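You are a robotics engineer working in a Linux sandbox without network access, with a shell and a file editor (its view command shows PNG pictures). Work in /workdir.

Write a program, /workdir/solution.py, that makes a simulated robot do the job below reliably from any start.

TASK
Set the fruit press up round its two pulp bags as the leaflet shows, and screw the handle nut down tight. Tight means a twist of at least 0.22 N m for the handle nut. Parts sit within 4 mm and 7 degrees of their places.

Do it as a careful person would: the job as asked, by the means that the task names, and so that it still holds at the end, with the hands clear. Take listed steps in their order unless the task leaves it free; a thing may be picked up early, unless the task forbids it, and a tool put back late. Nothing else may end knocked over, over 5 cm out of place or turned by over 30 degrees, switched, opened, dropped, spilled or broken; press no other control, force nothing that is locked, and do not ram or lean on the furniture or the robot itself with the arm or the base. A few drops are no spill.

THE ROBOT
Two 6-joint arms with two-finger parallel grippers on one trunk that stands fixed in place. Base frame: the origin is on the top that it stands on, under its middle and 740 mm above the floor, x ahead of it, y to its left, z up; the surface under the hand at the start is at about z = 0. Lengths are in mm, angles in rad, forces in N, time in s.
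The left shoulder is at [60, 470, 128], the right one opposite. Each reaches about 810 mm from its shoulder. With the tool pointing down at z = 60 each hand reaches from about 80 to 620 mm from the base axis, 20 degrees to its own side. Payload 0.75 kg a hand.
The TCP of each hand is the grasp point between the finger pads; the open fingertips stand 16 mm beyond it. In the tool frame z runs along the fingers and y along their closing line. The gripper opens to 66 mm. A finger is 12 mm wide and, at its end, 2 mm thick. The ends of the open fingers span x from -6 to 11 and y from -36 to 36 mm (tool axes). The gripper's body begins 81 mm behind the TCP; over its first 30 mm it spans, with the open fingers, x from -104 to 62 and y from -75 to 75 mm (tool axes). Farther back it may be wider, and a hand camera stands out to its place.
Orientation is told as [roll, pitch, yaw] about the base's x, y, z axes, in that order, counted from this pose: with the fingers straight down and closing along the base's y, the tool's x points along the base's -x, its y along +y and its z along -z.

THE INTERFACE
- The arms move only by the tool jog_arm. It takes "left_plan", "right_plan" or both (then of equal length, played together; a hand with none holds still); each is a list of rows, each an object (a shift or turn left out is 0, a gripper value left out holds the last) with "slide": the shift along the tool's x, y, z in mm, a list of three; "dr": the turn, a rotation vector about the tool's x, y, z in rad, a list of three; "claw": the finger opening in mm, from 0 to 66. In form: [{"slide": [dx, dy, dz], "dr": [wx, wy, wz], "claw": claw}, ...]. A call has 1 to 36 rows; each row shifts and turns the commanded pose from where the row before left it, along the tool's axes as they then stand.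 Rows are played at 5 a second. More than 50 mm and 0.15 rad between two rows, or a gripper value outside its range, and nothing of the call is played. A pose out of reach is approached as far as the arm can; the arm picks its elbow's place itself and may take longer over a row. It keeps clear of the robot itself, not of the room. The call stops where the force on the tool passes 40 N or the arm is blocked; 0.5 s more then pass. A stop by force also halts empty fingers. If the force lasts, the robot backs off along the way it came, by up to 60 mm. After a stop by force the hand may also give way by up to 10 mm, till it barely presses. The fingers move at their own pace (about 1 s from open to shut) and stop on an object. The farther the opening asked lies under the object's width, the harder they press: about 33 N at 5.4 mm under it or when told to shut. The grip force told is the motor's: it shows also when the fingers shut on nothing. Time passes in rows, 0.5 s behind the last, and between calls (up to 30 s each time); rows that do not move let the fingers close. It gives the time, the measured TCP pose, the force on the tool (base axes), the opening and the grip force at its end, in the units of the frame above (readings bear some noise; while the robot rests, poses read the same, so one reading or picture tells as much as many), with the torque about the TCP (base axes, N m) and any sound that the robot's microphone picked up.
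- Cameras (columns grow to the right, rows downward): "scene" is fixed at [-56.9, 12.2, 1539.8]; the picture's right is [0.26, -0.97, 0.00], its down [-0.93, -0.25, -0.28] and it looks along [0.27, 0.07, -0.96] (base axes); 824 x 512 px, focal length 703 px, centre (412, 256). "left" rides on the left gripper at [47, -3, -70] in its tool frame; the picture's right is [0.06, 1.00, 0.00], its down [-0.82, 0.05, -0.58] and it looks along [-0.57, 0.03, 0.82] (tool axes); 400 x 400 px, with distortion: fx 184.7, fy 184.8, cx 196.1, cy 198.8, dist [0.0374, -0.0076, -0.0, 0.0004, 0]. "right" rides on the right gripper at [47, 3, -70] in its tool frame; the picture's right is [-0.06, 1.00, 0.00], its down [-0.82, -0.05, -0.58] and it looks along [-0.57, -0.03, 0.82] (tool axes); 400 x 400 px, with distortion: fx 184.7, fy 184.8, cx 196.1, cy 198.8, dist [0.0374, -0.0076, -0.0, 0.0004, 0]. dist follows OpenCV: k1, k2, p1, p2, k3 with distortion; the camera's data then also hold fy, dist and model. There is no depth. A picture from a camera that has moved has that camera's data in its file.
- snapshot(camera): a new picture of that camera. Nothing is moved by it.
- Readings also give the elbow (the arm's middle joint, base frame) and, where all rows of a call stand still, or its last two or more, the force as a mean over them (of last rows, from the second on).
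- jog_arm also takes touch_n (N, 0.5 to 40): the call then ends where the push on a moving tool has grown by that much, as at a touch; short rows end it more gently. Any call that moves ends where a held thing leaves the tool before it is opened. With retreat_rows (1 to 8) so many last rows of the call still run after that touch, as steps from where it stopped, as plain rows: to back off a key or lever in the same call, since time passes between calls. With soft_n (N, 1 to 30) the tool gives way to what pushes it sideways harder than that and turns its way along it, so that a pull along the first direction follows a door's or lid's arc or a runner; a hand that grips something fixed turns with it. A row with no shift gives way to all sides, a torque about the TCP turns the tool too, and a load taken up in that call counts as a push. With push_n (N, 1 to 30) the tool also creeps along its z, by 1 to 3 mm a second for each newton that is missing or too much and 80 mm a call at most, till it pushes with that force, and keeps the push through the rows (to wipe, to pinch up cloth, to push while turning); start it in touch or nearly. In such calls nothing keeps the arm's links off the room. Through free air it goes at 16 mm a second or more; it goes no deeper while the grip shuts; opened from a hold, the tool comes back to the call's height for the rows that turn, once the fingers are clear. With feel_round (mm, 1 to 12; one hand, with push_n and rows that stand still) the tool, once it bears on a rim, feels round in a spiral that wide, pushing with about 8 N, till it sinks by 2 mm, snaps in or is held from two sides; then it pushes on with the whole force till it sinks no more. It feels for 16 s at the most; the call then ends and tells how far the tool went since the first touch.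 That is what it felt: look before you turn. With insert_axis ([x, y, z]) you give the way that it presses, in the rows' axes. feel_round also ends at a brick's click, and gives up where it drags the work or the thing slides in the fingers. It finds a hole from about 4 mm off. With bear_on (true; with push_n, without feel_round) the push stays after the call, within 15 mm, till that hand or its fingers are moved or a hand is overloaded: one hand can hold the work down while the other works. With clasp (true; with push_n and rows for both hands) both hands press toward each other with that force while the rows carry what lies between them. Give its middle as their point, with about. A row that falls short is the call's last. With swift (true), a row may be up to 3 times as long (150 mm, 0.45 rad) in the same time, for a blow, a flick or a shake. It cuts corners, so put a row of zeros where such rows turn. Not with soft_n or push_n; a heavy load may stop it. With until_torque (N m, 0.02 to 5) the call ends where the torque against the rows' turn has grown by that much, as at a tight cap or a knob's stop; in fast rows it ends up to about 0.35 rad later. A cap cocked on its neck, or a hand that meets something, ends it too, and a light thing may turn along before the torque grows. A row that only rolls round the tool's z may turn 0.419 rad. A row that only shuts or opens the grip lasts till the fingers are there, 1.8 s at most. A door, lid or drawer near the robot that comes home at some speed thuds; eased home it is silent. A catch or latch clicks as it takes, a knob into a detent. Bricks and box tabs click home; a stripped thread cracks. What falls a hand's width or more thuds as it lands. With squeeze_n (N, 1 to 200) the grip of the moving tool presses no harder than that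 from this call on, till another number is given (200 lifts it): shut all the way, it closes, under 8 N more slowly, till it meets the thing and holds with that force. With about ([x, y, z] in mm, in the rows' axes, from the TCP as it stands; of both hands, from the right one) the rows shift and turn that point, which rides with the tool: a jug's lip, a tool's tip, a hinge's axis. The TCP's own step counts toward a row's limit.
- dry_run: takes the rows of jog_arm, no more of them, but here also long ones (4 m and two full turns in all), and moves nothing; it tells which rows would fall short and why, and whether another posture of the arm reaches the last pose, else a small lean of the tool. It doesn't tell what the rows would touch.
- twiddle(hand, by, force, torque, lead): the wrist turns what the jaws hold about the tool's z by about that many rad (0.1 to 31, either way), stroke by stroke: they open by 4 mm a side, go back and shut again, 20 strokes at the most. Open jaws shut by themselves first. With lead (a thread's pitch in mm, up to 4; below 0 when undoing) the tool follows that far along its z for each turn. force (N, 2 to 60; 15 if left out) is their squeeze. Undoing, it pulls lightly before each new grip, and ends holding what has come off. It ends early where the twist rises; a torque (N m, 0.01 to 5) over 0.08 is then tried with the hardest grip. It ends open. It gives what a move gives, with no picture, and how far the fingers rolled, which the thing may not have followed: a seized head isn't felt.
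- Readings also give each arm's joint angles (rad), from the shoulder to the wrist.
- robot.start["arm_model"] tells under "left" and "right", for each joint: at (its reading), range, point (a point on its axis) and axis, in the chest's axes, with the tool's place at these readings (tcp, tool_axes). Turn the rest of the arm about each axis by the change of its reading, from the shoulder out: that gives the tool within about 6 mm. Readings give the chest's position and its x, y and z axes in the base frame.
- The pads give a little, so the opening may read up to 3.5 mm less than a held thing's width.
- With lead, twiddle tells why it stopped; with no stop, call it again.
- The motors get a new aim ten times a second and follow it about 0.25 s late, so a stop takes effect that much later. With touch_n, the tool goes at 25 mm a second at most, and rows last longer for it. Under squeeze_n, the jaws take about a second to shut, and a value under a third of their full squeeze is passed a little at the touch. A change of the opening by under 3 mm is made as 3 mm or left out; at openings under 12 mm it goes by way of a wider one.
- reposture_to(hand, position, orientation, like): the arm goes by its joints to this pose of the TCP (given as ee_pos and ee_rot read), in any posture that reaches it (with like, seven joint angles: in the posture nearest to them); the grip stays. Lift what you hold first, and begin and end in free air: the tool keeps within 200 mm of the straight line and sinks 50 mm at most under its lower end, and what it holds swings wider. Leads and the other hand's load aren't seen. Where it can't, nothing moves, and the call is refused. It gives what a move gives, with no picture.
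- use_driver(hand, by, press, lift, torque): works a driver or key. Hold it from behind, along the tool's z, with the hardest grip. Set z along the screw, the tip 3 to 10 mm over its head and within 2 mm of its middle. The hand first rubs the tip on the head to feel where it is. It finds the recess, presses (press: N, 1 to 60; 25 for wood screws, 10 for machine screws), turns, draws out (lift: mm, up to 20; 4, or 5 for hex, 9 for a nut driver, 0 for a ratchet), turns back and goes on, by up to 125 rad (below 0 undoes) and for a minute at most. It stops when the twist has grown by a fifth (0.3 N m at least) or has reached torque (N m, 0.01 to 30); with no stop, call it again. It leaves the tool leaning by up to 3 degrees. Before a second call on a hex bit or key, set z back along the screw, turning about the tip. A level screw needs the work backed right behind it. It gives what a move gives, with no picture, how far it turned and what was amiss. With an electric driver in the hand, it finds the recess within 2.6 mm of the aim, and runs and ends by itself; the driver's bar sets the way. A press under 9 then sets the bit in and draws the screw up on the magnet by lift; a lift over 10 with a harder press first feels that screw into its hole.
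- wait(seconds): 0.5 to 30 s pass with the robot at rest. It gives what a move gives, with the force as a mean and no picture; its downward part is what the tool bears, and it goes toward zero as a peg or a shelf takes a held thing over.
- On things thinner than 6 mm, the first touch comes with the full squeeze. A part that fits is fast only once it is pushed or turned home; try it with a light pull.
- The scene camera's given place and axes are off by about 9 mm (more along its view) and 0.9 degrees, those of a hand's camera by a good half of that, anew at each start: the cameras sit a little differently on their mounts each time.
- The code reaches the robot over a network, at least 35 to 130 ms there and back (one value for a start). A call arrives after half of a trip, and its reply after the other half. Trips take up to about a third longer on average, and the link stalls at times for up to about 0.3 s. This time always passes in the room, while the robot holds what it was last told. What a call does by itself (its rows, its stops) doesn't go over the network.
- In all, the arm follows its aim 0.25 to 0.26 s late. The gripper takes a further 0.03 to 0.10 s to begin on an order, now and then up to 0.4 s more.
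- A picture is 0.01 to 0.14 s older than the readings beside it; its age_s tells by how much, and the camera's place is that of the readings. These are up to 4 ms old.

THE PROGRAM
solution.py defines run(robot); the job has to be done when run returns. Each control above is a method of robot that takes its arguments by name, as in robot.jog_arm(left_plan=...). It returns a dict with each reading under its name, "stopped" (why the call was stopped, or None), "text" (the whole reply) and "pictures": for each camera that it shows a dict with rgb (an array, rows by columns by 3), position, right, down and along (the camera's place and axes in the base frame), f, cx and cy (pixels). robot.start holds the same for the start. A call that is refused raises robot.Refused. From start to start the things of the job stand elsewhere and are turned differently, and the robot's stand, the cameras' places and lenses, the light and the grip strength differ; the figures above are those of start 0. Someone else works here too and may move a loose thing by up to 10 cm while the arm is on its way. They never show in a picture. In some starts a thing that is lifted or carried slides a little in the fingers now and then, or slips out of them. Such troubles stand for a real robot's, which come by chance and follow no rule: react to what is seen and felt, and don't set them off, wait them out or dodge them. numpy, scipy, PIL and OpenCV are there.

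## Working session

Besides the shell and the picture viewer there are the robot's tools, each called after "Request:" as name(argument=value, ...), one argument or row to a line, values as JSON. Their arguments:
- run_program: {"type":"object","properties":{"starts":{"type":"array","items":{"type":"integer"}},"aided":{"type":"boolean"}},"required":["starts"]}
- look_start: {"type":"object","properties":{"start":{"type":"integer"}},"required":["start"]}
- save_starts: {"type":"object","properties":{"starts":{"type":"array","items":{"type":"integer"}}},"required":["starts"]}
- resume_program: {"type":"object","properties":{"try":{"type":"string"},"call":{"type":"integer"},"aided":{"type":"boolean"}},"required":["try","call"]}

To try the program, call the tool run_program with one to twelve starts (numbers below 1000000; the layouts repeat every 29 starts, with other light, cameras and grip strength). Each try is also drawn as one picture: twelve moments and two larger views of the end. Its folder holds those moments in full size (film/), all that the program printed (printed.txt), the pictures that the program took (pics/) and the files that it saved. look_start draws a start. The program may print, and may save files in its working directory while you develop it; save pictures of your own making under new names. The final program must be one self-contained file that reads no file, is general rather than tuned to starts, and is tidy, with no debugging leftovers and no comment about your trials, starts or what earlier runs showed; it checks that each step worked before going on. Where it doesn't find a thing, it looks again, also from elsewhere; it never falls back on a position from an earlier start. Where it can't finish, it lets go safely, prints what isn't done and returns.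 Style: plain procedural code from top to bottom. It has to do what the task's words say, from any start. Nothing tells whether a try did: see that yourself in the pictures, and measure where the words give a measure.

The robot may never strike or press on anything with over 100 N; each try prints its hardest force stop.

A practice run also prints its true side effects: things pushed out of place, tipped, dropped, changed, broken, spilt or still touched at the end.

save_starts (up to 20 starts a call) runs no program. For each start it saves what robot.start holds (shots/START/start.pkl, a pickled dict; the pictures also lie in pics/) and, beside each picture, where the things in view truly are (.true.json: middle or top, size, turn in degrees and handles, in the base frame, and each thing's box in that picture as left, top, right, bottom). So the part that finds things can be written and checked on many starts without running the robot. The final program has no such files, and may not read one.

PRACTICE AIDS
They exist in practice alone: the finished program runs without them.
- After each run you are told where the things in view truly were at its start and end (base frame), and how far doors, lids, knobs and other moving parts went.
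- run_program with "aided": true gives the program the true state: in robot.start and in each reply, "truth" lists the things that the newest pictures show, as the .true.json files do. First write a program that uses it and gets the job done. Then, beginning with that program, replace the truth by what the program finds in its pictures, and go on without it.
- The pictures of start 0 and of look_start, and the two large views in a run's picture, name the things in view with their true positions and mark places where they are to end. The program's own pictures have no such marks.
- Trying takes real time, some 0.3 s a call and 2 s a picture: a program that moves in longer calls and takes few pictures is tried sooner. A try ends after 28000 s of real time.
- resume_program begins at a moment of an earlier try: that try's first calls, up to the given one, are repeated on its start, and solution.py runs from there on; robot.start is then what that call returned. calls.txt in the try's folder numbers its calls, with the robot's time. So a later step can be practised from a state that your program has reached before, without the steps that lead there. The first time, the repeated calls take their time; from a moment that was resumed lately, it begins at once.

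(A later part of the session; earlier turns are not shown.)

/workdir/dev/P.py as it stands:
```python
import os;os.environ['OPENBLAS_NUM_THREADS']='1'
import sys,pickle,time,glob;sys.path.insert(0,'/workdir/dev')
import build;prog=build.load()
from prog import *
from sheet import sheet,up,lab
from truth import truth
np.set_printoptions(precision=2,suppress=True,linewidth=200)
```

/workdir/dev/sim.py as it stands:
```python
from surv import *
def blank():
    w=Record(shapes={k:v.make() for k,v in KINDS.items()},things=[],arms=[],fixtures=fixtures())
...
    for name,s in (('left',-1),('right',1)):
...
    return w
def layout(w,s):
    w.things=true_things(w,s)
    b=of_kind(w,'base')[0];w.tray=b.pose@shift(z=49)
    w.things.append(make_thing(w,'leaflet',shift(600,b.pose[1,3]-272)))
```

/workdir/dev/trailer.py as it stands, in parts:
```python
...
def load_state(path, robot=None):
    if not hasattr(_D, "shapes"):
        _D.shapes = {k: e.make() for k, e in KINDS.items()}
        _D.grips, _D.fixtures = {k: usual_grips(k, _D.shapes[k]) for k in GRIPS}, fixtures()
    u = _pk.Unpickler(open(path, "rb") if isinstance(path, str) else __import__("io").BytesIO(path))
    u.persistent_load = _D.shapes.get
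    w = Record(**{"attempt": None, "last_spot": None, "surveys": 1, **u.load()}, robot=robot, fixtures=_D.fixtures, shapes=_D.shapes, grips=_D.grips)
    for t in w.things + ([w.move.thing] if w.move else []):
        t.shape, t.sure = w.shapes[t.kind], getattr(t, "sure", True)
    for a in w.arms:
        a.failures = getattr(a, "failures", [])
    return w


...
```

```bash
cd /workdir && cat src/50_search.py src/55_fallen.py
```

```text
# ---------------------------------------------------------------- searching the table

CELL = 4.0
LEVELS = np.array([5, 13, 21, 31, 44, 60, 82, 108.0])
LEAST_MERIT = 0.27
NOTHING = 5000.0


def depth_of(view, things):
    """For each pixel, how far the nearest of these things is; they come out a little too wide."""
    depth = np.full(np.array(view.near.shape) // 2, NOTHING, np.float32)
    for thing in things:
        points = apply(inv(view.pose) @ thing.pose, thing.shape.skin)
        pixels = (project(view.lens, points) + 0.5) / 2
        inside = ((pixels >= 0) & (pixels < depth.shape[::-1])).all(1) & (points[:, Z] > 20)
        np.minimum.at(depth, tuple(pixels[inside].astype(int).T[::-1]), points[inside, Z].astype(np.float32))
    return cv2.erode(depth, np.ones((3, 3))).repeat(2, 0).repeat(2, 1)


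def texture(view):
    """How busy the picture is round each pixel, from 0 to 1."""
    contrast = cv2.morphologyEx(view.rgb[..., 1], cv2.MORPH_GRADIENT, np.ones((5, 5)))
    return ramp(contrast / view.white[1] - 0.2, 0.25)


def colour_volume(w, views, kinds):
    """For each cell above the table, the share of the views that see a kind's colour there.

    Where a view shows a known thing of that colour, it has no say.
    """
    colours = sorted({w.shapes[kind].colour for kind in kinds})
    xs, ys = np.arange(30, 830, CELL), np.arange(-720, 740, CELL)
    cells = np.stack(np.meshgrid(xs, ys, LEVELS, indexing="ij"), -1).astype(np.float32)
    cells = cells.reshape(len(xs), -1, 3)
    tallies = np.zeros((len(colours), 2) + cells.shape[:2], np.float32)
    for view in views:
        image = view.rgb.astype(np.float32)
        points = apply(inv(view.pose).astype(np.float32), cells)
        pixels, clear = in_sight(view, points)
        weight = clear * np.clip((800 - norm(points, axis=-1)) / 400, 0, 1)
        for (votes, total), colour, match in zip(tallies, colours, likeness(colours, image, view.white)):
            if colour == "grey":
                match = match * texture(view)
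            known = depth_of(view, [thing for thing in w.things if thing.shape.colour == colour])
            voice = weight * (sample(cv2.dilate(known, np.ones((3, 3))), pixels) >= NOTHING)
            votes += voice * sample(match.astype(np.float32), pixels)
            total += voice
    shares = (tallies[:, 0] / (tallies[:, 1] + 0.15)).reshape(len(colours), len(xs), len(ys), -1)
    return Record(xs=xs, ys=ys, shares=dict(zip(colours, shares)))


def template(shape, pose):
    """What the colour volume should hold round a thing: weights, level by level, summing to 0."""
    half = int((shape.radius + norm(shape.middle[:2])) / CELL) + 6
    cells = np.stack(np.meshgrid(*[np.arange(-half, half + 1) * CELL] * 2, indexing="ij"), -1)
    skin = apply(pose, shape.skin)
    size = int(half * CELL + 260) // 2
    share = np.zeros((len(LEVELS),) + cells.shape[:2], np.float32)
    for slant in -arc(0.8, np.pi / 3 if shape.colour == "pale" else np.pi * 5 / 6, 6):
        shadow = np.zeros((2 * size, 2 * size), np.float32)
        spots = np.round((skin[:, :2] - skin[:, 2:] * slant) / 2).astype(int) + size
        shadow[spots[:, Y], spots[:, X]] = 1
        shadow = cv2.morphologyEx(shadow, cv2.MORPH_CLOSE, np.ones((3, 3)))
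        share += [sample(shadow, (cells - z * slant) / 2 + size) / 6 for z in LEVELS]
    core = share ** 4
    around = cv2.dilate((core.max(0) > 0.5).astype(np.uint8), np.ones((9, 9)))
    halo = (1 - share) ** 4 * around * (LEVELS < skin[:, Z].max() + 30)[:, None, None]
    return core / core.sum() - halo / halo.sum()


def candidates(volume, shape, poses, count):
    """The places where the volume looks most like the thing in one of these poses, best first."""
    shares = np.ascontiguousarray(np.moveaxis(volume.shares[shape.colour], -1, 0))
    scores = np.array([sum(cv2.filter2D(level, -1, weights, borderType=cv2.BORDER_CONSTANT)
                           for level, weights in zip(shares, template(shape, pose)) if weights.any())
                       for pose in poses])
    best = scores.max(0)
    peaks = np.argwhere((best == cv2.dilate(best, np.ones((9, 9)))) & (best > 0.03))
    peaks = peaks[np.argsort(-best[tuple(peaks.T)])[:count]]
    return [shift(volume.xs[i], volume.ys[j]) @ poses[scores[:, i, j].argmax()] for i, j in peaks]


def make_thing(w, kind, pose, doubt=None):
    return Record(kind=kind, shape=w.shapes[kind], pose=pose, doubt=doubt, held=False,
                  placed=False, sure=True, regrips=0, support=0.0, points_seen=0, merit=0.0)


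def of_kind(w, kind):
    return [thing for thing in w.things if thing.kind == kind]


def forget(w, thing):
    w.things = [item for item in w.things if item is not thing]


def middle_of(thing):
    return apply(thing.pose, thing.shape.middle)[0]


def resting_doubt(pose, distance, degrees, height=0.01):
    """Uncertainty of a thing that may shift and turn on what it rests on."""
    level = pose[:3, :3].T
    return block_diag(level, level) @ spread(distance, distance, height, height / 3, height / 3,
                                             degrees)


def some_points(shape, pose, count=60):
    return apply(pose, shape.skin[::len(shape.skin) // count])


def points_round(spot):
    return np.vstack([circle(radius, 25, 12, spot[:2]) for radius in (30, 80, 130)])


def views_of(views, points, count):
    """The views that show most of these points, and from nearest by."""
    seen = [apply(inv(view.pose), points) for view in views]
    worth = np.array([(in_sight(view, spots)[1] / norm(spots, axis=1) ** 2).sum()
                      for view, spots in zip(views, seen)])
    return [views[k] for k in np.argsort(-worth)[:count] if worth[k] > 0]


def filling(views, thing, scene):
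    """The share of the thing's visible skin that has its colour, and how much of it is visible."""
    skin = some_points(thing.shape, thing.pose, 150)
    others, matches = [item for item in scene if item is not thing], [np.zeros(0)]
    for view in views:
        points = apply(inv(view.pose), skin)
        pixels, clear = in_sight(view, points)
        clear[clear] = ~hidden(view, points[clear], others)
        rgb = sample(view.rgb, pixels + circle(1, 0, 4)[:, None, :2])[:, clear].astype(np.float32)
        matches.append(likeness([thing.shape.colour], rgb, view.white)[0].max(0))
    matches = np.concatenate(matches)
    return matches.sum() / (len(matches) + 1), len(matches) / len(skin)


def merit_of(w, views, thing):
    """How well a fitted thing agrees with the views in edges and colour, from 0 to 1."""
    return thing.support * filling(views, thing, w.things)[0] * min(1, thing.points_seen / 150)


def overlaps(thing, others):
    """Whether the thing would share its room with another."""
    skin = apply(thing.pose, thing.shape.skin[::5])
    for other in others:
        local = apply(inv(other.pose), skin)
        inside = ((local > other.shape.low - 4) & (local < other.shape.high + 4)).all(1).mean()
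        if inside > (0.15 if other.kind == thing.kind else 0.45):
            return True
    return False


def best_fit(w, views, kind, guesses, slack=4):
    """The thing of this kind that fits the views best, starting from each guess of its pose."""
    views = views_of(views, some_points(w.shapes[kind], guesses[0]), 9)
    trials = [make_thing(w, kind, pose, resting_doubt(pose, slack, 12)) for pose in guesses]
    for spans, keep in (((slack + 3, 4), 3), ((3, 2), 1)):
        for trial in trials:
            adjust(views, [trial], w.things + [trial], spans, free_views=False)
        trials = sorted(trials, key=lambda trial: -trial.support)[:keep]
    trials[0].merit = merit_of(w, views, trials[0])
    return trials[0]


def standing(pose):
    """Whether a thing stands upright on the table or in the rack."""
    return pose[Z, Z] > 0.995 and pose[Z, 3] < RACK_FLOOR + 5


def rack_slots(w, pose):
    """If this pose is over the rack, poses along the nearest of its lanes."""
    for rack in of_kind(w, "rack"):
        x, y, _ = apply(inv(rack.pose), pose[:3, 3])[0]
        if abs(x) < 54 and abs(y) < 148:
            lane = 34.2 * np.round(x / 34.2).clip(-1, 1)
            return list(rack.pose @ shift(lane, y + np.array([0, -10, 10]), RACK_FLOOR))
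    return []


def grounded(w, pose):
    """The nearest pose that stands upright on the table or in the rack."""
    return shift(*pose[:2, 3], RACK_FLOOR if rack_slots(w, pose) else 0) @ turn(Z, heading(pose))


def look_alikes(kind, pose):
    """This pose of a thing, and others that are easily mistaken for it."""
    if kind == "stave" and standing(pose):
        return [pose, *pose @ shift(np.array([0, -4, -8])) @ turn(Z, np.pi)]
    return [pose]


def guesses_near(w, kind, pose):
    """Poses to start fitting from, for a thing that the colour volume puts about here."""
    if kind == "leaflet":
        return pose @ shift(y=np.arange(-180, 181, 15))
    step = {"base": 15, "floor": 15, "hoop": 15, "bag": 60, "stave": 60}.get(kind, 180)
    spins = turn(Z, np.arange(0, KINDS[kind].period, step) * DEG)
    if kind != "stave":
        return pose @ spins
    slots = [slot @ turn(Z, angle) for slot in rack_slots(w, pose) for angle in (0, np.pi)]
    return [*grounded(w, pose) @ spins, *slots]


def missing(w):
    return [kind for kind, entry in KINDS.items() if len(of_kind(w, kind)) < entry.count]


def standing_fits(w, views, volume, kind, slack=4):
    """Fits for the missing things of this kind, where the volume hints that they stand; best first."""
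    wanted = KINDS[kind].count - len(of_kind(w, kind))
    fixed = kind in ("rack", "leaflet")
    yaws = np.arange(-12, 13, 4) if fixed else np.arange(0, KINDS[kind].period, 30)
    spots = [pose for pose in candidates(volume, w.shapes[kind], turn(Z, yaws * DEG), 30)
             if not overlaps(make_thing(w, kind, pose), w.things)]
    found = [best_fit(w, views, kind, guesses_near(w, kind, pose), slack)
             for pose in spots[:2 * wanted + (10 if kind == "stave" else 3)]]
    return sorted(found, key=lambda thing: -thing.merit)


def discover(w, views, kinds, slack=4):
    """Adds the missing things of these kinds to the scene, as far as the views show them standing."""
    volume = colour_volume(w, views, kinds) if kinds else None
    for kind in kinds:
        for thing in standing_fits(w, views, volume, kind, slack):
            if kind in missing(w) and thing.merit > LEAST_MERIT / 2 and not overlaps(thing, w.things):
                pose = grounded(w, thing.pose) if kind == "stave" else thing.pose
                thing = best_fit(w, views, kind, look_alikes(kind, pose), 2)
                if thing.merit > LEAST_MERIT:
                    w.things.append(thing)


def recalibrate(w, views, spans, slack):
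    """Fits the arms' joint offsets, mounts and stands so that all views agree on the things."""
    for thing in w.things:
        thing.doubt = resting_doubt(thing.pose, slack, 3)
    fit = adjust(views, w.things, w.things, spans, calibrate=True)
    for arm in w.arms:
        error = fit.unknowns[fit.slots[arm.name]]
        arm.errors = arm.errors + error
        arm.offsets = JOINT_DOUBT * arm.errors[:6]
        arm.mount = step_pose(MOUNT_DOUBT @ error[6:12]) @ arm.mount
        arm.stand = arm.stand @ step_pose(STAND_DOUBT @ error[12:])
    for view in views:
        view.pose = tool_pose(view.arm, view.joints) @ view.arm.mount


def map_table(w, views):
    """Finds the press, calibrates the arms on it and on the bulky things, then finds the rest."""
    balance_white(w, views)
    volume = colour_volume(w, views, ["base"])
    spots = candidates(volume, w.shapes["base"], [np.eye(4)], 1)
    if not spots:
        return
    w.things = [make_thing(w, "base", spots[0])]
    for spans in ((30, 20), (16, 10), (8, 5)):
        recalibrate(w, views, spans, 15)
    guesses = guesses_near(w, "base", w.things.pop().pose)
    w.things = [best_fit(w, views, "base", guesses)]
    recalibrate(w, views, (6, 4), 10)
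    discover(w, views, ("rack", "bag", "plate", "floor"), 8)
    for spans in ((10, 6), (5, 3)):
        recalibrate(w, views, spans, 10)
    w.things = of_kind(w, "base") + of_kind(w, "rack")
    for spans in ((5, 3), (3, 2)):
        discover(w, views, missing(w))
        recalibrate(w, views, spans, 6)
    recalibrate(w, views, (2, 2), 6)
    w.tray = of_kind(w, "base")[0].pose @ shift(z=49)


# ---------------------------------------------------------------- finding things that have fallen

def evidence(w, views, colour, spot, reach_out):
    """For each cell round a spot, how strongly the views speak for an unknown thing of this colour."""
    axes = [at + np.arange(-reach_out, reach_out, CELL) for at in spot[:2]] + [np.arange(-CELL, 275, CELL)]
    cells = np.stack(np.meshgrid(*axes, indexing="ij"), -1).astype(np.float32)
    votes, voices = np.zeros((2,) + cells.shape[:3], np.float32)
    for view in views:
        depth = depth_of(view, w.things)
        alike = depth_of(view, [thing for thing in w.things if thing.shape.colour == colour])
        match = likeness([colour], view.rgb.astype(np.float32), view.white)[0].astype(np.float32)
        match = np.maximum(match, cv2.dilate(match, np.ones((3, 3))) - 0.3)
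        marked = texture(view) * (1 - cv2.dilate(view.known_edges, np.ones((5, 5))))
        news = np.where(alike < np.minimum(depth + 5, NOTHING), 0.1 + 0.6 * marked, 1)
        if colour == "grey":
            news *= np.maximum(marked, cv2.dilate(depth, np.ones((7, 7))) < NOTHING)
        gain = (match * news - 1.5 * (1 - match)).astype(np.float32)
        for rows in np.array_split(np.arange(len(cells)), len(cells) // 20):
            points = apply(inv(view.pose).astype(np.float32), cells[rows].reshape(len(rows), -1, 3))
            pixels, clear = in_sight(view, points)
            weight = (clear * (points[..., Z] < sample(depth, pixels) + 8)
                      * np.clip((800 - points[..., Z]) / 400, 0, 1)).reshape(votes[rows].shape)
            votes[rows] += weight * sample(gain, pixels).reshape(weight.shape)
            voices[rows] += weight
    volume = Record(values=np.pad((votes / (voices + 1.5))[1:-1, 1:-1, 1:-1], 1, constant_values=-2),
                    origin=cells[0, 0, 0])
    known = np.vstack([w.fixtures] + [apply(thing.pose, thing.shape.skin) for thing in w.things])
    np.minimum.at(volume.values, cell_index(volume, known), -0.3)
    return volume


def cell_index(volume, points):
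    index = ((points - volume.origin) / CELL + 0.5).astype(int)
    return tuple(np.moveaxis(np.clip(index, 0, np.array(volume.values.shape) - 1), -1, 0))


def likely_poses(volume, shape, count):
    """Poses of any kind in which the shape fills the volume's best cells, by a random climb."""
    if volume.values.max() < 0.1:
        return []
    random, size = np.random.default_rng(0), 12000
    points = random.choice(shape.skin, 90) - shape.middle
    odds = np.clip(volume.values.ravel().astype(float), 1e-3, None) ** 5
    seeds = np.unravel_index(random.choice(len(odds), size, p=odds / odds.sum()), volume.values.shape)
    poses = shift(*(volume.origin + CELL * np.transpose(seeds)).T)
    poses[:, :3, :3] = Rotation.from_quat(random.normal(size=(size, 4))).as_matrix()
    poses = poses @ shift(*-random.choice(points, size).T)
    scores = volume.values[cell_index(volume, apply(poses, points))].mean(1)
    for keep, rounds, step in ((3000, 8, 9), (1000, 20, 6), (400, 40, 3), (200, 40, 1.5)):
        best = np.argsort(-scores)[:keep]
        poses, scores = poses[best], scores[best]
        for _ in range(rounds):
            nudge = random.normal(size=(keep, 6)) * step * (random.random((keep, 6)) < 0.45)
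            trials = shift(*nudge.T[:3])
            trials[:, :3, :3] = Rotation.from_rotvec(nudge[:, 3:] * 2 / shape.radius).as_matrix()
            trials = poses @ trials
            gains = volume.values[cell_index(volume, apply(trials, points))].mean(1)
            poses[gains > scores], scores = trials[gains > scores], np.maximum(gains, scores)
    chosen, skin = [], cKDTree(shape.skin - shape.middle)
    for pose in poses[np.argsort(-scores)][:(scores > 0.05).sum()]:
        if all(skin.query(apply(inv(other) @ pose, points))[0].max() > 9 for other in chosen):
            chosen.append(pose)
        if len(chosen) == count:
            break
    return [pose @ shift(*-shape.middle) for pose in chosen]


def mark_known_edges(w, view):
    """Notes where in the picture the edges of the known things run."""
    view.known_edges = np.zeros(view.near.shape, np.uint8)
    for thing in w.things:
        points = apply(inv(view.pose) @ thing.pose, edge_points(view, thing, w.things).points)
        for column, row in np.round(project(view.lens, points)).astype(int).tolist():
            cv2.circle(view.known_edges, (column, row), 2, 1, -1)


def free_fit(w, views, kind, pose):
    """The thing fitted from this pose on, free to tilt and rise, and weighed by what it newly explains."""
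    thing = make_thing(w, kind, pose)
    views = views_of(views, some_points(thing.shape, pose), 8)
    for spans in ((6, 4), (3, 2)):
        thing.doubt = twists(shift(*thing.shape.middle)) @ spread(3, 3, 3, 5, 5, 5)
        fit = adjust(views, [thing], w.things + [thing], spans, free_views=False)
    fresh = np.zeros(1)
    for pair in fit.pairs:
        pixels = project(pair.view.lens, apply(inv(pair.view.pose) @ thing.pose, pair.points))
        fresh = np.r_[fresh, pair.support[sample(pair.view.known_edges, pixels[None])[0] == 0]]
    thing.support, thing.points_seen = fresh.mean(), len(fresh)
    thing.merit = merit_of(w, views, thing)
    thing.weight = thing.merit ** 2 * np.sqrt(len(fresh))
    return thing


def has_sunk(w, nut):
    """Whether the nut has slid down the spindle unturned, as it does only when it is upside down."""
    return on_spindle(w, nut) and middle_of(nut)[Z] - w.tray[Z, 3] < STEPS["nut"].offset[Z] + 10


def come_to_rest(w, views, thing):
    """The fitted thing, set on the table if it seems to lie there, and upright if it may be."""
    shape, pose = thing.shape, thing.pose
    if pose[Z, Z] < 0 and thing.kind in REVERSIBLE:
        pose = pose @ flips(shape)[1]
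    if thing.kind == "nut" and pose[Z, Z] > 0 and has_sunk(w, thing):
        pose = pose @ flips(shape)[1]
    feet = corners(*np.c_[shape.low, shape.high][:2], [0])
    if pose[Z, Z] > 0.99 and abs(apply(pose, feet) - apply(grounded(w, pose), feet)).max() < 4:
        return best_fit(w, views, thing.kind, [grounded(w, pose)], 2)
    lowest = apply(pose, shape.skin)[:, Z].min()
    thing.pose = shift(z=-lowest) @ pose if lowest < 2.5 else pose
    return thing


def laid_flat(shape, pose):
    """The pose turned by quarters in all ways about its middle, and set on the table."""
    turns = np.tile(np.eye(4), (24, 1, 1))
    turns[:, :3, :3] = Rotation.create_group("O").as_matrix()
    poses = pose @ shift(*shape.middle) @ turns @ shift(*-shape.middle)
    return shift(z=-apply(poses, shape.skin)[..., Z].min(1)) @ poses


def plausible(w, thing):
    """Whether a fit is over the table and rests on it or on a known thing."""
    skin, (x, y, _) = apply(thing.pose, thing.shape.skin), middle_of(thing)
    known = cKDTree(np.vstack([apply(item.pose, item.shape.skin) for item in w.things]))
    lowest = skin[:, Z].min()
    return (x > -30 and abs(y) < SIDE_WALLS and lowest > -8
            and (lowest < 5 or known.query(skin[::3], distance_upper_bound=6)[0].min() < 6))


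def seek(w, views, kind, spots, reach_out, hints=(), ruled_out=()):
    """The best fit round the spots for one more thing of this kind, whichever way it lies, or None."""
    shape, poses = w.shapes[kind], list(hints)
    for view in views:
        mark_known_edges(w, view)
    for spot in spots:
        volume = evidence(w, views_of(views, points_round(spot), 9), shape.colour, spot, reach_out)
        poses += likely_poses(volume, shape, 8)
    fits = sorted((free_fit(w, views, kind, pose) for pose in poses), key=lambda fit: -fit.weight)
    poses = [pose for fit in fits[:3] for pose in fit.pose @ flips(shape)[1:]]
    if fits and fits[0].merit < 0.6:
        poses += list(laid_flat(shape, fits[0].pose))
    fits += [free_fit(w, views, kind, pose) for pose in poses]
    for fit in sorted(fits, key=lambda fit: -fit.weight):
        if fit.merit > LEAST_MERIT / 2 and plausible(w, fit) and all(
                norm(middle_of(fit) - place) > 30 for place in ruled_out):
            return come_to_rest(w, views, fit)
    return None
```

```bash
cd /workdir && cat tmp/v3.py; echo ------; cat tmp/v8.py; echo ------; cat dev/fake.py; echo -----; cat dev/cases.py; nproc; free -g | head -2
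```

```text
import sys;sys.path.insert(0,'dev')
from sim import *
prog.tr=lambda *a:None
w=blank()
def desc(w,m):
    k=m.thing.kind;a=m.arm
    return '%s%s%s%s%d/%d/%d'%(k[:3],{'press':'','table':'*','hand':'>'}[m.goal],'' if m.usual else '?%d'%min(norm(pose_step(inv(m.grip) @ f @ m.hold)[3:]) / DEG for f in flips(m.thing.shape)),a.name[0].upper(),np.degrees(np.arccos(-(m.thing.pose@m.grip)[2,2]))+.5,np.degrees(np.arccos(-(m.seat@m.hold)[2,2]))+.5,m.width)
if __name__=='__main__':
  for s in map(int,sys.argv[1:]):
    layout(w,s);t=time.time();out=[]
    fs=[f for f in glob.glob('runs/*/state_01_floor*') if int(f.split('/')[1].split('start')[1])%29==s]
    if fs: w.things=[make_thing(w,x.kind,x.pose) for x in load_state(sorted(fs)[-1]).things]
    elif glob.glob(f'tmp/det{s}.pkl'): w.things=[make_thing(w,x.kind,x.pose) for x in pickle.load(open(f'tmp/det{s}.pkl','rb'))[0].things]
    w.tray=w.things[0].pose@shift(z=49)
    while next_kind(w):
        kind=next_kind(w);m=plan_move(w)
        if not m:
            out.append('FAIL '+kind);x=[x for x in of_kind(w,kind) if not x.placed]
            if not x: x=[make_thing(w,kind,None)];w.things+=x
            x[0].pose=free_places(w,kind)[0][0];x[0].placed=True;continue
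        k=m.thing.kind
        sl=shoulder_load(m.arm,holder_postures(m),MASSES.get(k,0)).max()
        if k!=kind or m.goal!='press' or sl>11.5 or not m.usual: out.append('FETCH'*(k!=kind)+desc(w,m)+(',%.1f'%sl if sl>11.5 else ''))
        m.thing.pose=m.seat;m.thing.placed=m.goal=='press';m.thing.regrips+=m.goal!='press'
        if m.thing.regrips>3: out.append('LOOP');m.thing.placed=True
    print(s,len(w.things),round(time.time()-t),' '.join(out),flush=True)
------
import sys;sys.path.insert(0,'dev')
from fake import *
import io
prog.locate=lambda w,a,t:None
prog.fit_to_press=lambda w,v,t,*a:setattr(t,'support',1)
prog.filling=lambda *a:(1,1)
prog.aims_for=lambda a,j:tool_pose(a.told,j);prog.tr=lambda *a:out.append(' '.join(map(str,a)))
tk=prog.take_readings
def take(w,r):
    tk(w,r)
    for n in of_kind(w,'nut'):
        if n.placed and height_over(n,w.tray)<183:
            for a in w.arms:a.torque=np.array([0,0,.5])
prog.take_readings=take
def sf(w,arm,o,**k): jog(w,arm,[{'claw':o or (w.move.width if w.move else 35)}])
prog.set_fingers=sf
for s in map(int,sys.argv[1:]):
    out=[];f=Fake(s);w=make_world(f);rise_from_start(w);swing(w,w.arms[0],PARKED)
    fs=[x for x in glob.glob('runs/*/state_01_floor*') if int(x.split('/')[1].split('start')[1])%29==s]
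    w.things=[make_thing(w,x.kind,x.pose) for x in (pickle.load(open(sorted(fs)[-1],'rb'))['things'] if fs else pickle.load(open(f'tmp/det{s}.pkl','rb'))[0].things)]
    w.tray=w.things[0].pose@shift(z=49);t=time.time()
    ok=assemble(w);withdraw(w)
    g=[int(o.split()[-1]) for o in out if 'mingap' in o];t0=[o for o in out if 'SCREW' in o]
    print(s,ok,'cpu',round(time.time()-t),'sim',round(f.t),'calls',f.n,'pics',f.pics,'noroute',sum('route None' in o for o in out),'travels',len(g),sorted(g)[:10],'strokes',sum('stroke' in o for o in out))
open('tmp/o1.txt','w').write('\n'.join(out))
------
from surv import *
class Fake:
    """kinematic stand-in: checks row limits, returns readings, no real pictures"""
    def __init__(s,n):
        s.start=pickle.load(open(f'/workdir/shots/{n%29}/start.pkl','rb'));s.r={k:v for k,v in s.start.items() if k!='pictures'};s.r['stopped']=None
        s.M={h:rp(s.r,h) for h in ('left','right')};s.mount={h:inv(s.M[h])@camera_pose(s.start['pictures'][h]) for h in s.M};s.Refused=KeyError;s.t=0;s.n=0;s.pics=0;s.trace=[]
    def jog_arm(s,**kw):
        for h in s.M:
            rows=kw.get(h+'_plan',[]);assert len(rows)<=36
            for r in rows:
                d=np.array(r.get('slide',[0,0,0]));a=np.array(r.get('dr',[0,0,0]));assert norm(d)<=50 and norm(a)<=.15,(d,a)
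                s.M[h]=s.M[h]@step_pose(np.r_[d,a]);s.t+=.2;s.trace.append((h,s.M[h]))
                if 'claw' in r: s.r[h+'_grip_width']=r['claw']
            s.r[h+'_ee_pos']=s.M[h][:3,3].tolist();s.r[h+'_ee_rot']=Rotation.from_matrix((s.M[h]@FINGERS_DOWN)[:3,:3]).as_euler('xyz').tolist()
        s.t+=.55;s.n+=1;s.r['time']=s.t;return dict(s.r)
    def snapshot(s,camera):
        C=s.M[camera]@s.mount[camera];s.pics+=1
        return dict(pictures={camera:dict(s.start['pictures'][camera],position=C[:3,3],right=C[:3,0],down=C[:3,1],along=C[:3,2])})
-----
from logs import *
import pics as _p
_L={}
def log(d):
    if d not in _L: _L.clear();_L[d]=readlog(d)
    return _L[d]
def views_between(w,d,c0,c1):
    V=[];L=log(d)
    for i in range(max(0,c0-3),c1+1):
        n,kw,r=L[i]
        if 'left_ee_pos' in r: take_readings(w,r)
        if n=='snapshot' and i>c0:
            a=w.arms[kw['camera']=='right'];p=r['pictures'][a.name];v=make_view(w,a,dict(p,rgb=cv2.imdecode(p['rgb'],1)));v.i=i;v.truth=r.get('truth');V.append(v)
    return V
fast_state=load_state
DROPS=sorted(glob.glob('/workdir/runs/018_*/state_drop*'))
def drop(k):
    f=DROPS[k];d=f.split('/')[3];w=fast_state(f);kind,mode,spot,c0,c1=w.case
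    return w,kind,spot,views_between(w,d,c0,c1),d
2
               total        used        free      shared  buff/cache   available
Mem:               3           0           3           0           0           3
```

```bash
cd /workdir && sed -i 's/{"attempt": None, "last_spot": None, "surveys": 1, \*\*u.load()}/{"attempt": None, "last_spot": None, "surveys": 1, "move": None, **u.load()}/' dev/trailer.py && (timeout 560 python tmp/v3.py $(seq 0 14) > tmp/o_a.txt 2>&1 & timeout 560 python tmp/v3.py $(seq 15 28) > tmp/o_b.txt 2>&1; wait; cat tmp/o_a.txt tmp/o_b.txt)
```

```text
0 22 10 bag*R50/50/39,11.8 sta*L40/40/42 boa*R0/0/9 blo*R0/0/24
1 22 11 FETCHblo*?24L42/36/24 bag*R10/10/41 sta*L30/30/42 sta*L60/60/9 sta*L70/70/9
2 22 9 bag*R0/0/41 sta*L20/20/42 sta*R60/60/9
3 22 8 bagR50/50/39,11.6 sta*L0/0/9 blo*R0/0/24
4 22 8 sta*L30/30/42 sta*L50/50/9
5 22 12 bag*R10/10/41 sta*L20/20/42 sta*L30/30/42 boa*R0/0/9 blo*R10/10/24
6 22 11 floR40/40/5,11.6 sta*L20/20/42 sta*L40/40/42 sta*?23L81/80/42
7 22 10 bag*R0/0/41 bag*R20/20/41 sta*L20/20/42 boa*R0/0/9 blo*R0/0/24
8 21 7 bag*R0/0/41 sta*L50/50/42 sta*L60/60/42 sta*L50/50/42 FAIL block FAIL plate FAIL washer FAIL nut
9 22 10 bag*R40/40/39,11.6 bag?42L46/20/39,11.9 sta*L0/0/9
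10 21 6 bagR70/70/39,11.8 bag*R20/20/41 sta*L30/30/42 FAIL block FAIL plate FAIL washer FAIL nut
11 21 6 sta*L0/0/9 FAIL block FAIL plate FAIL washer FAIL nut
12 21 8 bag*R0/0/41 sta*L10/10/42 sta*L20/20/42 blo*R0/0/24 FAIL block FAIL plate FAIL washer FAIL nut
13 21 6 bag*R0/0/41 sta*L0/0/9 FAIL block FAIL plate FAIL washer FAIL nut
14 22 11 bag*R20/20/41 sta*L50/50/9 sta*L50/50/42 sta*R80/80/9 blo*R10/10/24
15 22 8 
16 22 9 bag*R30/30/41 sta*L20/20/42 blo*R0/0/24
17 22 7 sta*L40/40/42
18 22 9 bagR50/50/39,12.1 sta*L20/20/42 sta*L40/40/42 sta*L60/60/9 boa*R0/0/9
19 22 9 bag*R40/40/41,11.6 sta*L30/30/42 sta*L40/40/42 blo*R0/0/24
20 22 9 sta*L40/40/9 blo*L0/0/24
21 22 12 bag*?24R38/30/41,11.6 sta*L40/40/42 sta*L40/40/42 sta*?0L48/48/12
22 22 10 FETCHblo*L30/30/24 bag*R0/0/41 sta*L30/30/42 FAIL stave blo*R0/0/24
23 22 9 bagR70/70/39,11.7 bag*R20/20/41 sta*L50/50/9 sta*L40/40/42 blo*R0/0/24
24 22 9 bag*R0/0/41 sta*L30/30/42 boa*R0/0/9 blo*R0/0/24 blo*L30/30/24
25 22 9 sta*L40/40/42 sta*L20/20/42 sta*L80/80/9
26 22 13 bagR70/70/39,12.0 bag*?11L41/40/39,12.3 sta*L40/40/42 sta*?11L32/30/9 blo*R0/0/24
27 22 8 bag*R10/10/41 sta*L40/40/42 boa*R0/0/9
28 22 8 sta*L40/40/42 sta*L40/40/42
```

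```bash
cd /workdir && cat src/40_vision.py
```

```text
# ---------------------------------------------------------------- pictures

# Hue (degrees), hue tolerance and the least and most saturation, in log(R/G), log(B/G).
TINTS = {"red": (-5, 22, 0.25, 9), "purple": (42, 26, 0.25, 9), "green": (-150, 45, 0.15, 9),
         "wood": (-60, 20, 0.2, 0.9), "brass": (-77, 13, 0.6, 9)}
JOINT_DOUBT = np.array([0.9, 0.45, 0.35, 2.5, 2, 2.5]) * DEG
MOUNT_DOUBT = spread(0.4, 0.4, 0.4, 0.2, 0.2, 0.2)
STAND_DOUBT = spread(5.5, 2.5, 0.4, 0.3, 0.3, 0.1)
ARM_PLAY = spread(0.7, 0.7, 0.7, 0.15, 0.15, 0.15)


def ramp(value, width):
    return np.clip(0.5 + value / width, 0, 1)


def likeness(colours, rgb, white):
    """How well pixels match each named colour, from 0 to 1; white is the bare table's colour."""
    level = (rgb + 6) / (white + 6)
    red, blue = np.log(level[..., 0] / level[..., 1]), np.log(level[..., 2] / level[..., 1])
    hue, strength = np.arctan2(blue, red), np.hypot(red, blue)
    plain = ramp(0.3 - strength, 0.2)
    matches = []
    for colour in colours:
        if colour in TINTS:
            middle, tolerance, least, most = TINTS[colour]
            match = (ramp(tolerance - abs(wrap(hue - middle * DEG)) / DEG, 12)
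                     * ramp(strength - least, least * 0.7) * ramp(most - strength, 0.4))
        elif colour == "dark":
            match = plain * ramp(0.62 - level[..., 1], 0.25)
        elif colour == "pale":
            match = plain * ramp(level[..., 1] - 1.1, 0.2)
        else:
            match = plain
        if colour == "wood":
            glaring = ramp(rgb[..., 0] - 242, 12) * ramp(-blue - 0.1, 0.1) * ramp(0.3 - red, 0.1)
            match = np.maximum(match, glaring)
        if colour == "brass":
            match = np.maximum(match, ramp(rgb[..., :2].min(-1) - 222, 30) * ramp(-blue, 0.1))
        matches.append(match)
    return matches


def camera_pose(picture):
    pose = shift(*picture["position"])
    axes = np.array([picture["right"], picture["down"], picture["along"]]).T
    pose[:3, :3] = Rotation.from_matrix(axes).as_matrix()
    return pose


def project(lens, points):
    """Pixels of points given in the camera's frame."""
    depth = np.maximum(points[..., Z], 1)
    x, y = points[..., X] / depth, points[..., Y] / depth
    square = np.minimum(x * x + y * y, 3)
    gain = 1 + square * (lens.k1 + square * lens.k2)
    return np.stack([x * gain * lens.fx + lens.cx, y * gain * lens.fy + lens.cy], -1)


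def sample(image, pixels):
    pixels = pixels.astype(np.float32)
    return cv2.remap(image, pixels[..., 0], pixels[..., 1], cv2.INTER_LINEAR,
                     borderMode=cv2.BORDER_REPLICATE)


def in_sight(view, points):
    """Pixels of points in the camera's frame, and which are in the picture, clear of the robot."""
    pixels = project(view.lens, points)
    height, width = view.near.shape
    inside = ((pixels[..., 0] > 3) & (pixels[..., 0] < width - 4)
              & (pixels[..., 1] > 3) & (pixels[..., 1] < height - 4) & (points[..., Z] > 8))
    index = np.where(inside[..., None], pixels + 0.5, 0).astype(int)
    return pixels, inside & (points[..., Z] < view.near[index[..., 1], index[..., 0]])


def robot_depth(w, view, size):
    """For each pixel, the depth from which the robot itself is in the way."""
    near = np.full(size, 5000, np.int16)
    pieces = [(piece, arm is view.arm) for arm in w.arms for piece in
              arm_pieces(arm, arm.joints, arm.opening)[len(HAND_BOXES) * (arm is view.arm):]]
    seen = [(apply(inv(view.pose), piece), own) for piece, own in pieces]
    for points, own in sorted(seen, key=lambda item: -item[0][:, Z].min()):
        chords = np.linspace(points[:, None], points[None], 7).reshape(-1, 3)
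        chords = chords[chords[:, Z] > 3]
        if len(chords):
            hull = cv2.convexHull(np.clip(project(view.lens, chords), -2000, 2000).astype(np.int32))
            depth = int(chords[:, Z].min())
            cv2.fillConvexPoly(near, hull, depth)
            cv2.polylines(near, [hull], True, depth, 5 if own else 3)
    return near


def make_view(w, arm, picture):
    joints = solve_joints(arm.told, camera_pose(picture) @ inv(arm.told.mount))
    view = Record(arm=arm, lens=arm.lens, joints=joints, pose=tool_pose(arm, joints) @ arm.mount,
                  rgb=cv2.GaussianBlur(np.asarray(picture["rgb"], np.uint8), (0, 0), 0.6))
    view.near = robot_depth(w, view, view.rgb.shape[:2])
    spots = corners(np.arange(20, 700, 10), np.arange(-520, 520, 10), [0])
    pixels, clear = in_sight(view, apply(inv(view.pose), spots))
    view.table = view.rgb[tuple(pixels[clear].astype(int).T[::-1])].astype(np.float32)
    view.white = table_colour(view)
    return view


def table_colour(view):
    """The colour of the bare table in this picture."""
    bare = view.table[likeness(["grey"], view.table, view.arm.white)[0] > 0.5]
    return np.median(bare, 0) if len(bare) > 100 else view.arm.white


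def balance_white(w, views):
    for arm in w.arms:
        arm.white = np.median(np.vstack([view.table for view in views if view.arm is arm]), 0)
    for view in views:
        view.white = table_colour(view)


def mount_from_fingers(arm, rgb, opening):
    """Where the camera truly sits on the hand, from the outline of the fingers in its picture."""
    sides = [((9.07, 1.44, 15.77), (17.26, 19.04, -25), 1, np.linspace(0.06, 0.8, 14)),
             ((-0.96, 0.04, 15.77), (-15.49, 4.02, -25), -1, np.linspace(0.06, 0.8, 14)),
             ((9.07, 0.04, 15.77), (-0.96, 0.04, 15.77), -1, np.linspace(0.25, 0.75, 4))]
    points, runs = [], []
    for finger in (1, -1):
        for start, end, sense, shares in sides:
            start, end = (np.array([start, end]) + (0, opening / 2, 0)) * (1, finger, 1)
            points += [start + share * (end - start) for share in shares]
            runs += [sense * finger * unit(end - start)] * len(shares)
    points, ahead = (apply(inv(arm.told.mount), np.add(points, k * np.array(runs))) for k in (0, 1))
    across = unit(project(arm.lens, ahead) - project(arm.lens, points))[:, ::-1] * (-1, 1)
    bright = cv2.GaussianBlur(np.asarray(rgb, np.float32).max(2), (0, 0), 0.8)
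    offset = np.zeros(3)
    for pitch, count, gap, ceiling in ((1.2, 13, 2, 110), (0.4, 4, 1, 255), (0.1, 4, 1, 255)):
        trials = offset + pitch * corners(*[range(-count, count + 1)] * 3)
        pixels = project(arm.lens, points - trials[:, None])
        image = np.minimum(bright, ceiling)
        contrast = sample(image, pixels - gap * across) - sample(image, pixels + gap * across)
        offset = trials[contrast.mean(1).argmax()]
    return arm.told.mount @ shift(*offset)


# ---------------------------------------------------------------- fitting shapes to pictures

def covered(points, triangles):
    """Which points lie behind one of the triangles, all in the camera's frame."""
    a, b, c = triangles.astype(np.float32).swapaxes(0, 1)
    normal = np.cross(b - a, c - a)
    height = (normal * a).sum(1)
    a, b, c, normal, height = (part[height < 0] for part in (a, b, c, normal, height))
    points = (points - 0.8 * unit(points)).astype(np.float32)
    hit = points @ normal.T < height
    for u, v in ((a, b), (b, c), (c, a)):
        hit &= points @ np.cross(u, v).T <= 0
    return hit.any(1)


def hidden(view, points, scene):
    """Which points, in the camera's frame, lie behind a thing of the scene."""
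    behind = np.zeros(len(points), bool)
    rays, to_camera = unit(points), inv(view.pose)
    for thing in scene:
        seen = to_camera @ thing.pose
        middle = apply(seen, thing.shape.middle)[0]
        close = ~behind & (middle @ middle - (rays @ middle) ** 2 < thing.shape.radius ** 2)
        if close.any():
            behind[close] = covered(points[close], apply(seen, thing.shape.triangles))
    return behind


def edge_points(view, thing, scene):
    """Points on the thing's edges that the view should show, in the thing's own frame."""
    seen = inv(view.pose) @ thing.pose
    start, end, one, other = thing.shape.edges.swapaxes(0, 1)
    toward = inv(seen)[:3, 3] - start
    front, also = (toward * one).sum(1) > 0, (toward * other).sum(1) > 0
    chosen = np.flatnonzero((front != also) | (thing.shape.sharp & front & also))
    a, b = (project(view.lens, apply(seen, ends[chosen])) for ends in (start, end))
    lengths = np.minimum(norm(a - b, axis=1), 400) / 3
    marks = np.arange(0.5, lengths.sum())
    slot = np.searchsorted(np.cumsum(lengths), marks)
    edge = chosen[slot]
    run = (end - start)[edge]
    points = end[edge] - run * ((np.cumsum(lengths)[slot] - marks) / lengths[slot])[:, None]
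    outward = (np.cross(run, toward[edge]) * (one + other)[edge]).sum(1)
    run = unit(run) * np.where(outward < 0, -1, 1)[:, None]
    clear = in_sight(view, apply(seen, points))[1]
    clear[clear] = ~hidden(view, apply(seen, points[clear]), scene)
    points, run, edge = points[clear], run[clear], edge[clear]
    rays = unit(apply(seen, points))
    beside = 2000 * (rays + 0.012 * unit(np.cross(rays, run @ seen[:3, :3].T)))
    alike = [item for item in scene if item.shape.colour == thing.shape.colour]
    stark = (front != also)[edge] & ~hidden(view, beside, alike) & (thing.shape.colour != "grey")
    return Record(view=view, thing=thing, points=points, runs=run, stark=stark,
                  drawn=thing.shape.drawn[edge])


def find_edges(pair, span):
    """Looks for edges up to span pixels to either side of where the pair's points should be."""
    view, seen = pair.view, inv(pair.view.pose) @ pair.thing.pose
    points = apply(seen, pair.points)
    pixels = project(view.lens, points)
    along = unit(project(view.lens, apply(seen, pair.points + 0.05 * pair.runs)) - pixels)
    across = along[:, ::-1] * (-1, 1)
    pitch = 1.0 if span > 4 else 0.5
    offsets = np.arange(-span - 3, span + 3.01, pitch)
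    line = pixels[:, None] + offsets[:, None] * across[:, None]
    profile = sum(sample(view.rgb, line + k * along[:, None]) / np.float32(3) for k in (-1.2, 0, 1.2))
    match = likeness([pair.thing.shape.colour], profile, view.white)[0]
    far, close = int(2 / pitch), int(1 / pitch)
    slope = norm(profile[:, 2:] - profile[:, :-2], axis=2) / (3.46 * pitch)
    index = np.arange(far + close, len(offsets) - far - close)
    before, peak, after = slope[:, index - 2], slope[:, index - 1], slope[:, index]
    inner, outer = match[:, index - far], match[:, index + far]
    fitting = np.where(pair.stark[:, None], inner * (1 - 0.8 * outer), 0.6 * inner * (1 + outer) / 2)
    fitting = np.where(pair.drawn[:, None], 0.6 * np.maximum(inner, outer), fitting)
    worth = (peak > before) * (peak >= after) * ramp(peak - 5, 7) * (0.04 + 0.96 * fitting)
    place = offsets[index] + pitch * (before - after) / np.minimum(
        2 * (before + after) - 4 * peak, -1e-6)
    best = np.argsort(-worth, 1)[:, :5]
    pair.offsets, pair.worth = (np.take_along_axis(part, best, 1) for part in (place, worth))
    gradient = np.stack([((project(view.lens, points + 0.01 * axis) - pixels) * across).sum(1)
                         for axis in np.eye(3)], 1) @ view.pose[:3, :3].T * 100
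    pair.rates = np.c_[gradient, np.cross(apply(view.pose, points), gradient)]
    pair.noise = np.hypot(0.45, 0.3 * norm(gradient, axis=1))


def calibration_twists(view):
    """How one standard error in each joint, the camera's mount and the arm's stand moves a view."""
    arm = view.arm
    return np.c_[joint_twists(arm, view.joints) * JOINT_DOUBT,
                 twists(view.pose @ inv(arm.mount)) @ MOUNT_DOUBT, twists(arm.stand) @ STAND_DOUBT]


def adjust(views, things, scene, spans, carrier=None, free_views=True, calibrate=False):
    """Moves views and things, each within its doubt, till their edges lie on the pictures' edges.

    A held thing moves with the carrier's view. Each thing is told its support: the share of its
    edge points that found an edge. Returns the unknowns, in standard errors, by their owners.
    """
    causes = {id(view): {id(view): twists(view.pose @ inv(view.arm.mount)) @ ARM_PLAY}
              if free_views else {} for view in views}
    if calibrate:
        for view in views:
            causes[id(view)][view.arm.name] = calibration_twists(view)
    for thing in things:
        causes[id(thing)] = {id(thing): twists(thing.pose) @ thing.doubt}
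        if thing.held:
            causes[id(thing)].update(causes[id(carrier)])
    widths = {key: block.shape[1] for cause in causes.values() for key, block in cause.items()}
    slots = {key: slice(end - widths[key], end)
             for key, end in zip(widths, np.cumsum(list(widths.values())))}
    size = sum(widths.values())
    basis = {owner: np.zeros((6, size)) for owner in causes}
    for owner, cause in causes.items():
        for key, block in cause.items():
            basis[owner][:, slots[key]] = block
    origins = [(item, item.pose) for item in views + things]
    pairs = [edge_points(view, thing, scene) for view in views for thing in things]
    pairs = [pair for pair in pairs if len(pair.points) >= 6]
    unknowns, earlier = np.zeros(size), np.zeros(size)
    if calibrate:
        for view in views:
            earlier[slots[view.arm.name]] = view.arm.errors
    for span in spans:
        for pair in pairs:
            find_edges(pair, span)
        before = unknowns
        for blur in np.geomspace(span / 2, max(span / 5, 0.5), 4):
            information, pull = np.eye(size), -unknowns - earlier
            for pair in pairs:
                lever = basis[id(pair.thing)] - basis[id(pair.view)]
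                used = np.flatnonzero(lever.any(0))
                miss = pair.offsets - (pair.rates @ (lever @ (unknowns - before)))[:, None]
                votes = pair.worth * np.exp(-0.5 * (miss / np.maximum(blur, pair.noise)[:, None]) ** 2)
                total = votes.sum(1)
                weight = min(1, 80 / len(total)) / (total + 0.3) / np.maximum(blur, pair.noise) ** 2
                stiffness = pair.rates.T @ (pair.rates * (weight * total)[:, None])
                information[np.ix_(used, used)] += lever[:, used].T @ stiffness @ lever[:, used]
                pull += lever.T @ (pair.rates.T @ (weight * (votes * miss).sum(1)))
                pair.support = np.minimum(votes.max(1) / 0.5, 1)
            unknowns = unknowns + np.linalg.solve(information, pull)
        for item, origin in origins:
            item.pose = origin @ step_pose(np.linalg.solve(twists(origin), basis[id(item)] @ unknowns))
    for item, _ in origins:
        support = np.concatenate([[0]] + [pair.support for pair in pairs
                                          if item is pair.thing or item is pair.view])
        item.support, item.points_seen = support.mean(), len(support) - 1
    return Record(unknowns=unknowns, slots=slots, covariance=inv(information), pairs=pairs)
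```

```bash
cd /workdir && cat dev/sim.py dev/surv.py dev/logs.py | head -90; ls runs | sed 's/_start.*//' | uniq -c; ls tmp/det*
```

```text
from surv import *
def blank():
    w=Record(shapes={k:v.make() for k,v in KINDS.items()},things=[],arms=[],fixtures=fixtures())
    w.grips={k:usual_grips(k,w.shapes[k]) for k in GRIPS}
    for name,s in (('left',-1),('right',1)):
        a=Record(name=name,sense=s,stand=shift(60,-470.*s,128),offsets=np.zeros(6),opening=66.,load=None,failures=[],mount=np.eye(4));set_joints(a,PARKED);w.arms.append(a)
    return w
def layout(w,s):
    w.things=true_things(w,s)
    b=of_kind(w,'base')[0];w.tray=b.pose@shift(z=49)
    w.things.append(make_thing(w,'leaflet',shift(600,b.pose[1,3]-272)))
from P import *
def world(L):
    w=Record(shapes={k:v.make() for k,v in KINDS.items()},things=[],arms=[])
    for l,(name,s) in zip(L,(('left',-1),('right',1))):
        p=l['pic'];r=l['r']
        arm=Record(name=name,sense=s,stand=shift(60,-470.*s,128),offsets=np.zeros(6),errors=np.zeros(18),opening=66.,lens=Record(fx=p['f'],fy=p['fy'],cx=p['cx'],cy=p['cy'],k1=p['dist'][0],k2=p['dist'][1]))
        arm.told=Record(sense=s,stand=arm.stand,offsets=np.zeros(6),mount=inv(rp(r,name))@camera_pose(p));arm.mount=mount_from_fingers(arm,p['rgb'],r[name+'_grip_width'])
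        rgb=p['rgb'][:150].reshape(-1,3).astype(np.float32);arm.white=np.median(rgb[likeness(['grey'],rgb,np.array([128,120,108.]))[0]>.3],0)
        w.arms.append(arm)
    return w
def rp(r,h):
    M=shift(*r[h+'_ee_pos']);M[:3,:3]=Rotation.from_euler('xyz',r[h+'_ee_rot']).as_matrix();return M@FINGERS_DOWN
def views(w,L,tags=('survey',)):
    V=[]
    for l in L:
        if l['tag'] in tags and l['cam']!='scene':
            for a in w.arms: a.joints=solve_joints(a.told,rp(l['r'],a.name));a.opening=l['r'][a.name+'_grip_width']
            V.append(make_view(w,w.arms[l['cam']=='right'],l['pic']))
    return V
def draw(v,things,f=2,box=None,mask=True):
    im=v.rgb.copy()
    if mask: im[...,2][v.near<4000]=np.minimum(im[...,2][v.near<4000].astype(int)+50,255)
    x0,y0,x1,y1=box or (0,0,400,400);im=up(im[y0:y1,x0:x1],f)
    for t in things:
        p=edge_points(v,t,things)
        for u in project(v.lens,apply(inv(v.pose)@t.pose,p.points)): cv2.circle(im,tuple(np.round(((u-[x0,y0]+.5)*f-.5)*8).astype(int)),6,(0,255,255),-1,cv2.LINE_AA,3)
    return im
KIND={'press base':('base',90),'cage floor':('floor',90),'oak stave':('stave',90),'cage hoop':('hoop',90),'pulp bag':('bag',90),'half-moon board':('board',90),'press block':('block',90)}
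def true_things(w,s,doubt=None):
    T=[]
    for t in truth(s):
        if t['name'] not in KIND: continue
        k,d=KIND[t['name']]
        pose=shift(t['centre'][0],t['centre'][1],max(0,t['foot_top_z'][0]))@turn(Z,(t['yaw']+d)*DEG)
        if k=='bag': pose=pose@shift(-0.75)
        if k=='base': pose=pose@shift(3.2)
        T.append(make_thing(w,k,pose,spread(.4,.4,.2,.01,.01,.5) if doubt is None else doubt))
    return T

def compare(w,s):
    T=true_things(w,s);T=[t for t in T if of_kind(w,t.kind)]
    A=np.array([th.pose[:3,3] for th in T]);B=np.array([min((x.pose[:3,3] for x in of_kind(w,th.kind)),key=lambda x:norm(x-th.pose[:3,3])) for th in T]);ok=norm(A-B,axis=1)<30;A=A[ok];B=B[ok]
    off=np.eye(4);off[:3,:3]=Rotation.align_vectors(A-A.mean(0),B-B.mean(0))[0].as_matrix();off[:3,3]=A.mean(0)-off[:3,:3]@B.mean(0)
    out=[]
    for th in T:
        c=min(of_kind(w,th.kind),key=lambda x:norm((off@x.pose-th.pose)[:3,3]));d=inv(th.pose)@off@c.pose;P=KINDS[th.kind].period;out.append('%s %.1f/%.0f'%(th.kind[:2],norm(d[:3,3]),(heading(d)/DEG+P/2)%P-P/2))
    return 'n=%d scale %.2f%% '%(len(w.things),100*(np.sqrt(B.var(0).sum()/A.var(0).sum())-1))+' '.join(out)+'\n   merit '+' '.join('%s %.2f'%(t.kind[:2],t.merit) for t in w.things),off
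from surv import *
def readlog(d,pics=False):
    f=open(glob.glob(f'/workdir/runs/{d}/log.pkl')[0],'rb');L=[]
    while True:
        try: n,kw,r=pickle.load(f)
        except EOFError: return L
        if pics:
            for p in r['pictures'].values(): p['rgb']=cv2.imdecode(p['rgb'],1)
        L.append((n,kw,r))
def lags(d):
    L=readlog(d);out={}
    for h,s in (('left',-1),('right',1)):
        a=Record(sense=s,stand=shift(60,-470.*s,128),offsets=np.zeros(6));aim=rp(L[0][2],h);R=[]
        for i,(n,kw,r) in enumerate(L):
            if n!='jog_arm': continue
            path=[aim]
            for row in kw.get(h+'_plan',[]):
                aim=aim@step_pose(np.r_[row.get('slide',[0]*3),row.get('dr',[0]*3)]);path.append(aim)
            if r['stopped']: break
            R.append(Record(i=i,t=r['time'],moved=h+'_plan' in kw,c=solve_joints(a,np.array(path)),q=solve_joints(a,rp(r,h)),F=np.array(r[h+'_ft_force']),w=r[h+'_grip_width'],gf=r[h+'_gripper_force'],aim=aim,M=rp(r,h)))
        out[h]=R
    return out
def world_from(L):
    return make_world(Record(start=L[0][2]))
def views_from(w,L,idx=None):
    V=[]
    for i,(n,kw,r) in enumerate(L):
        if 'left_ee_pos' in r: take_readings(w,r)
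        if n=='snapshot' and (idx is None or i in idx) and kw['camera']!='scene':
            a=w.arms[kw['camera']=='right'];v=make_view(w,a,r['pictures'][a.name]);v.i=i;V.append(v)
    return V
def state(d,n):
      1 003
      1 004
      1 005
      1 006
      1 007
      1 008
      6 009
      2 010
     10 011
      4 012
      1 013
      5 014
      1 015
      1 016
     12 017
      8 018
tmp/det17.pkl
tmp/det2.pkl
tmp/det21.pkl
tmp/det5.pkl
tmp/det7.pkl
tmp/det9.pkl
```

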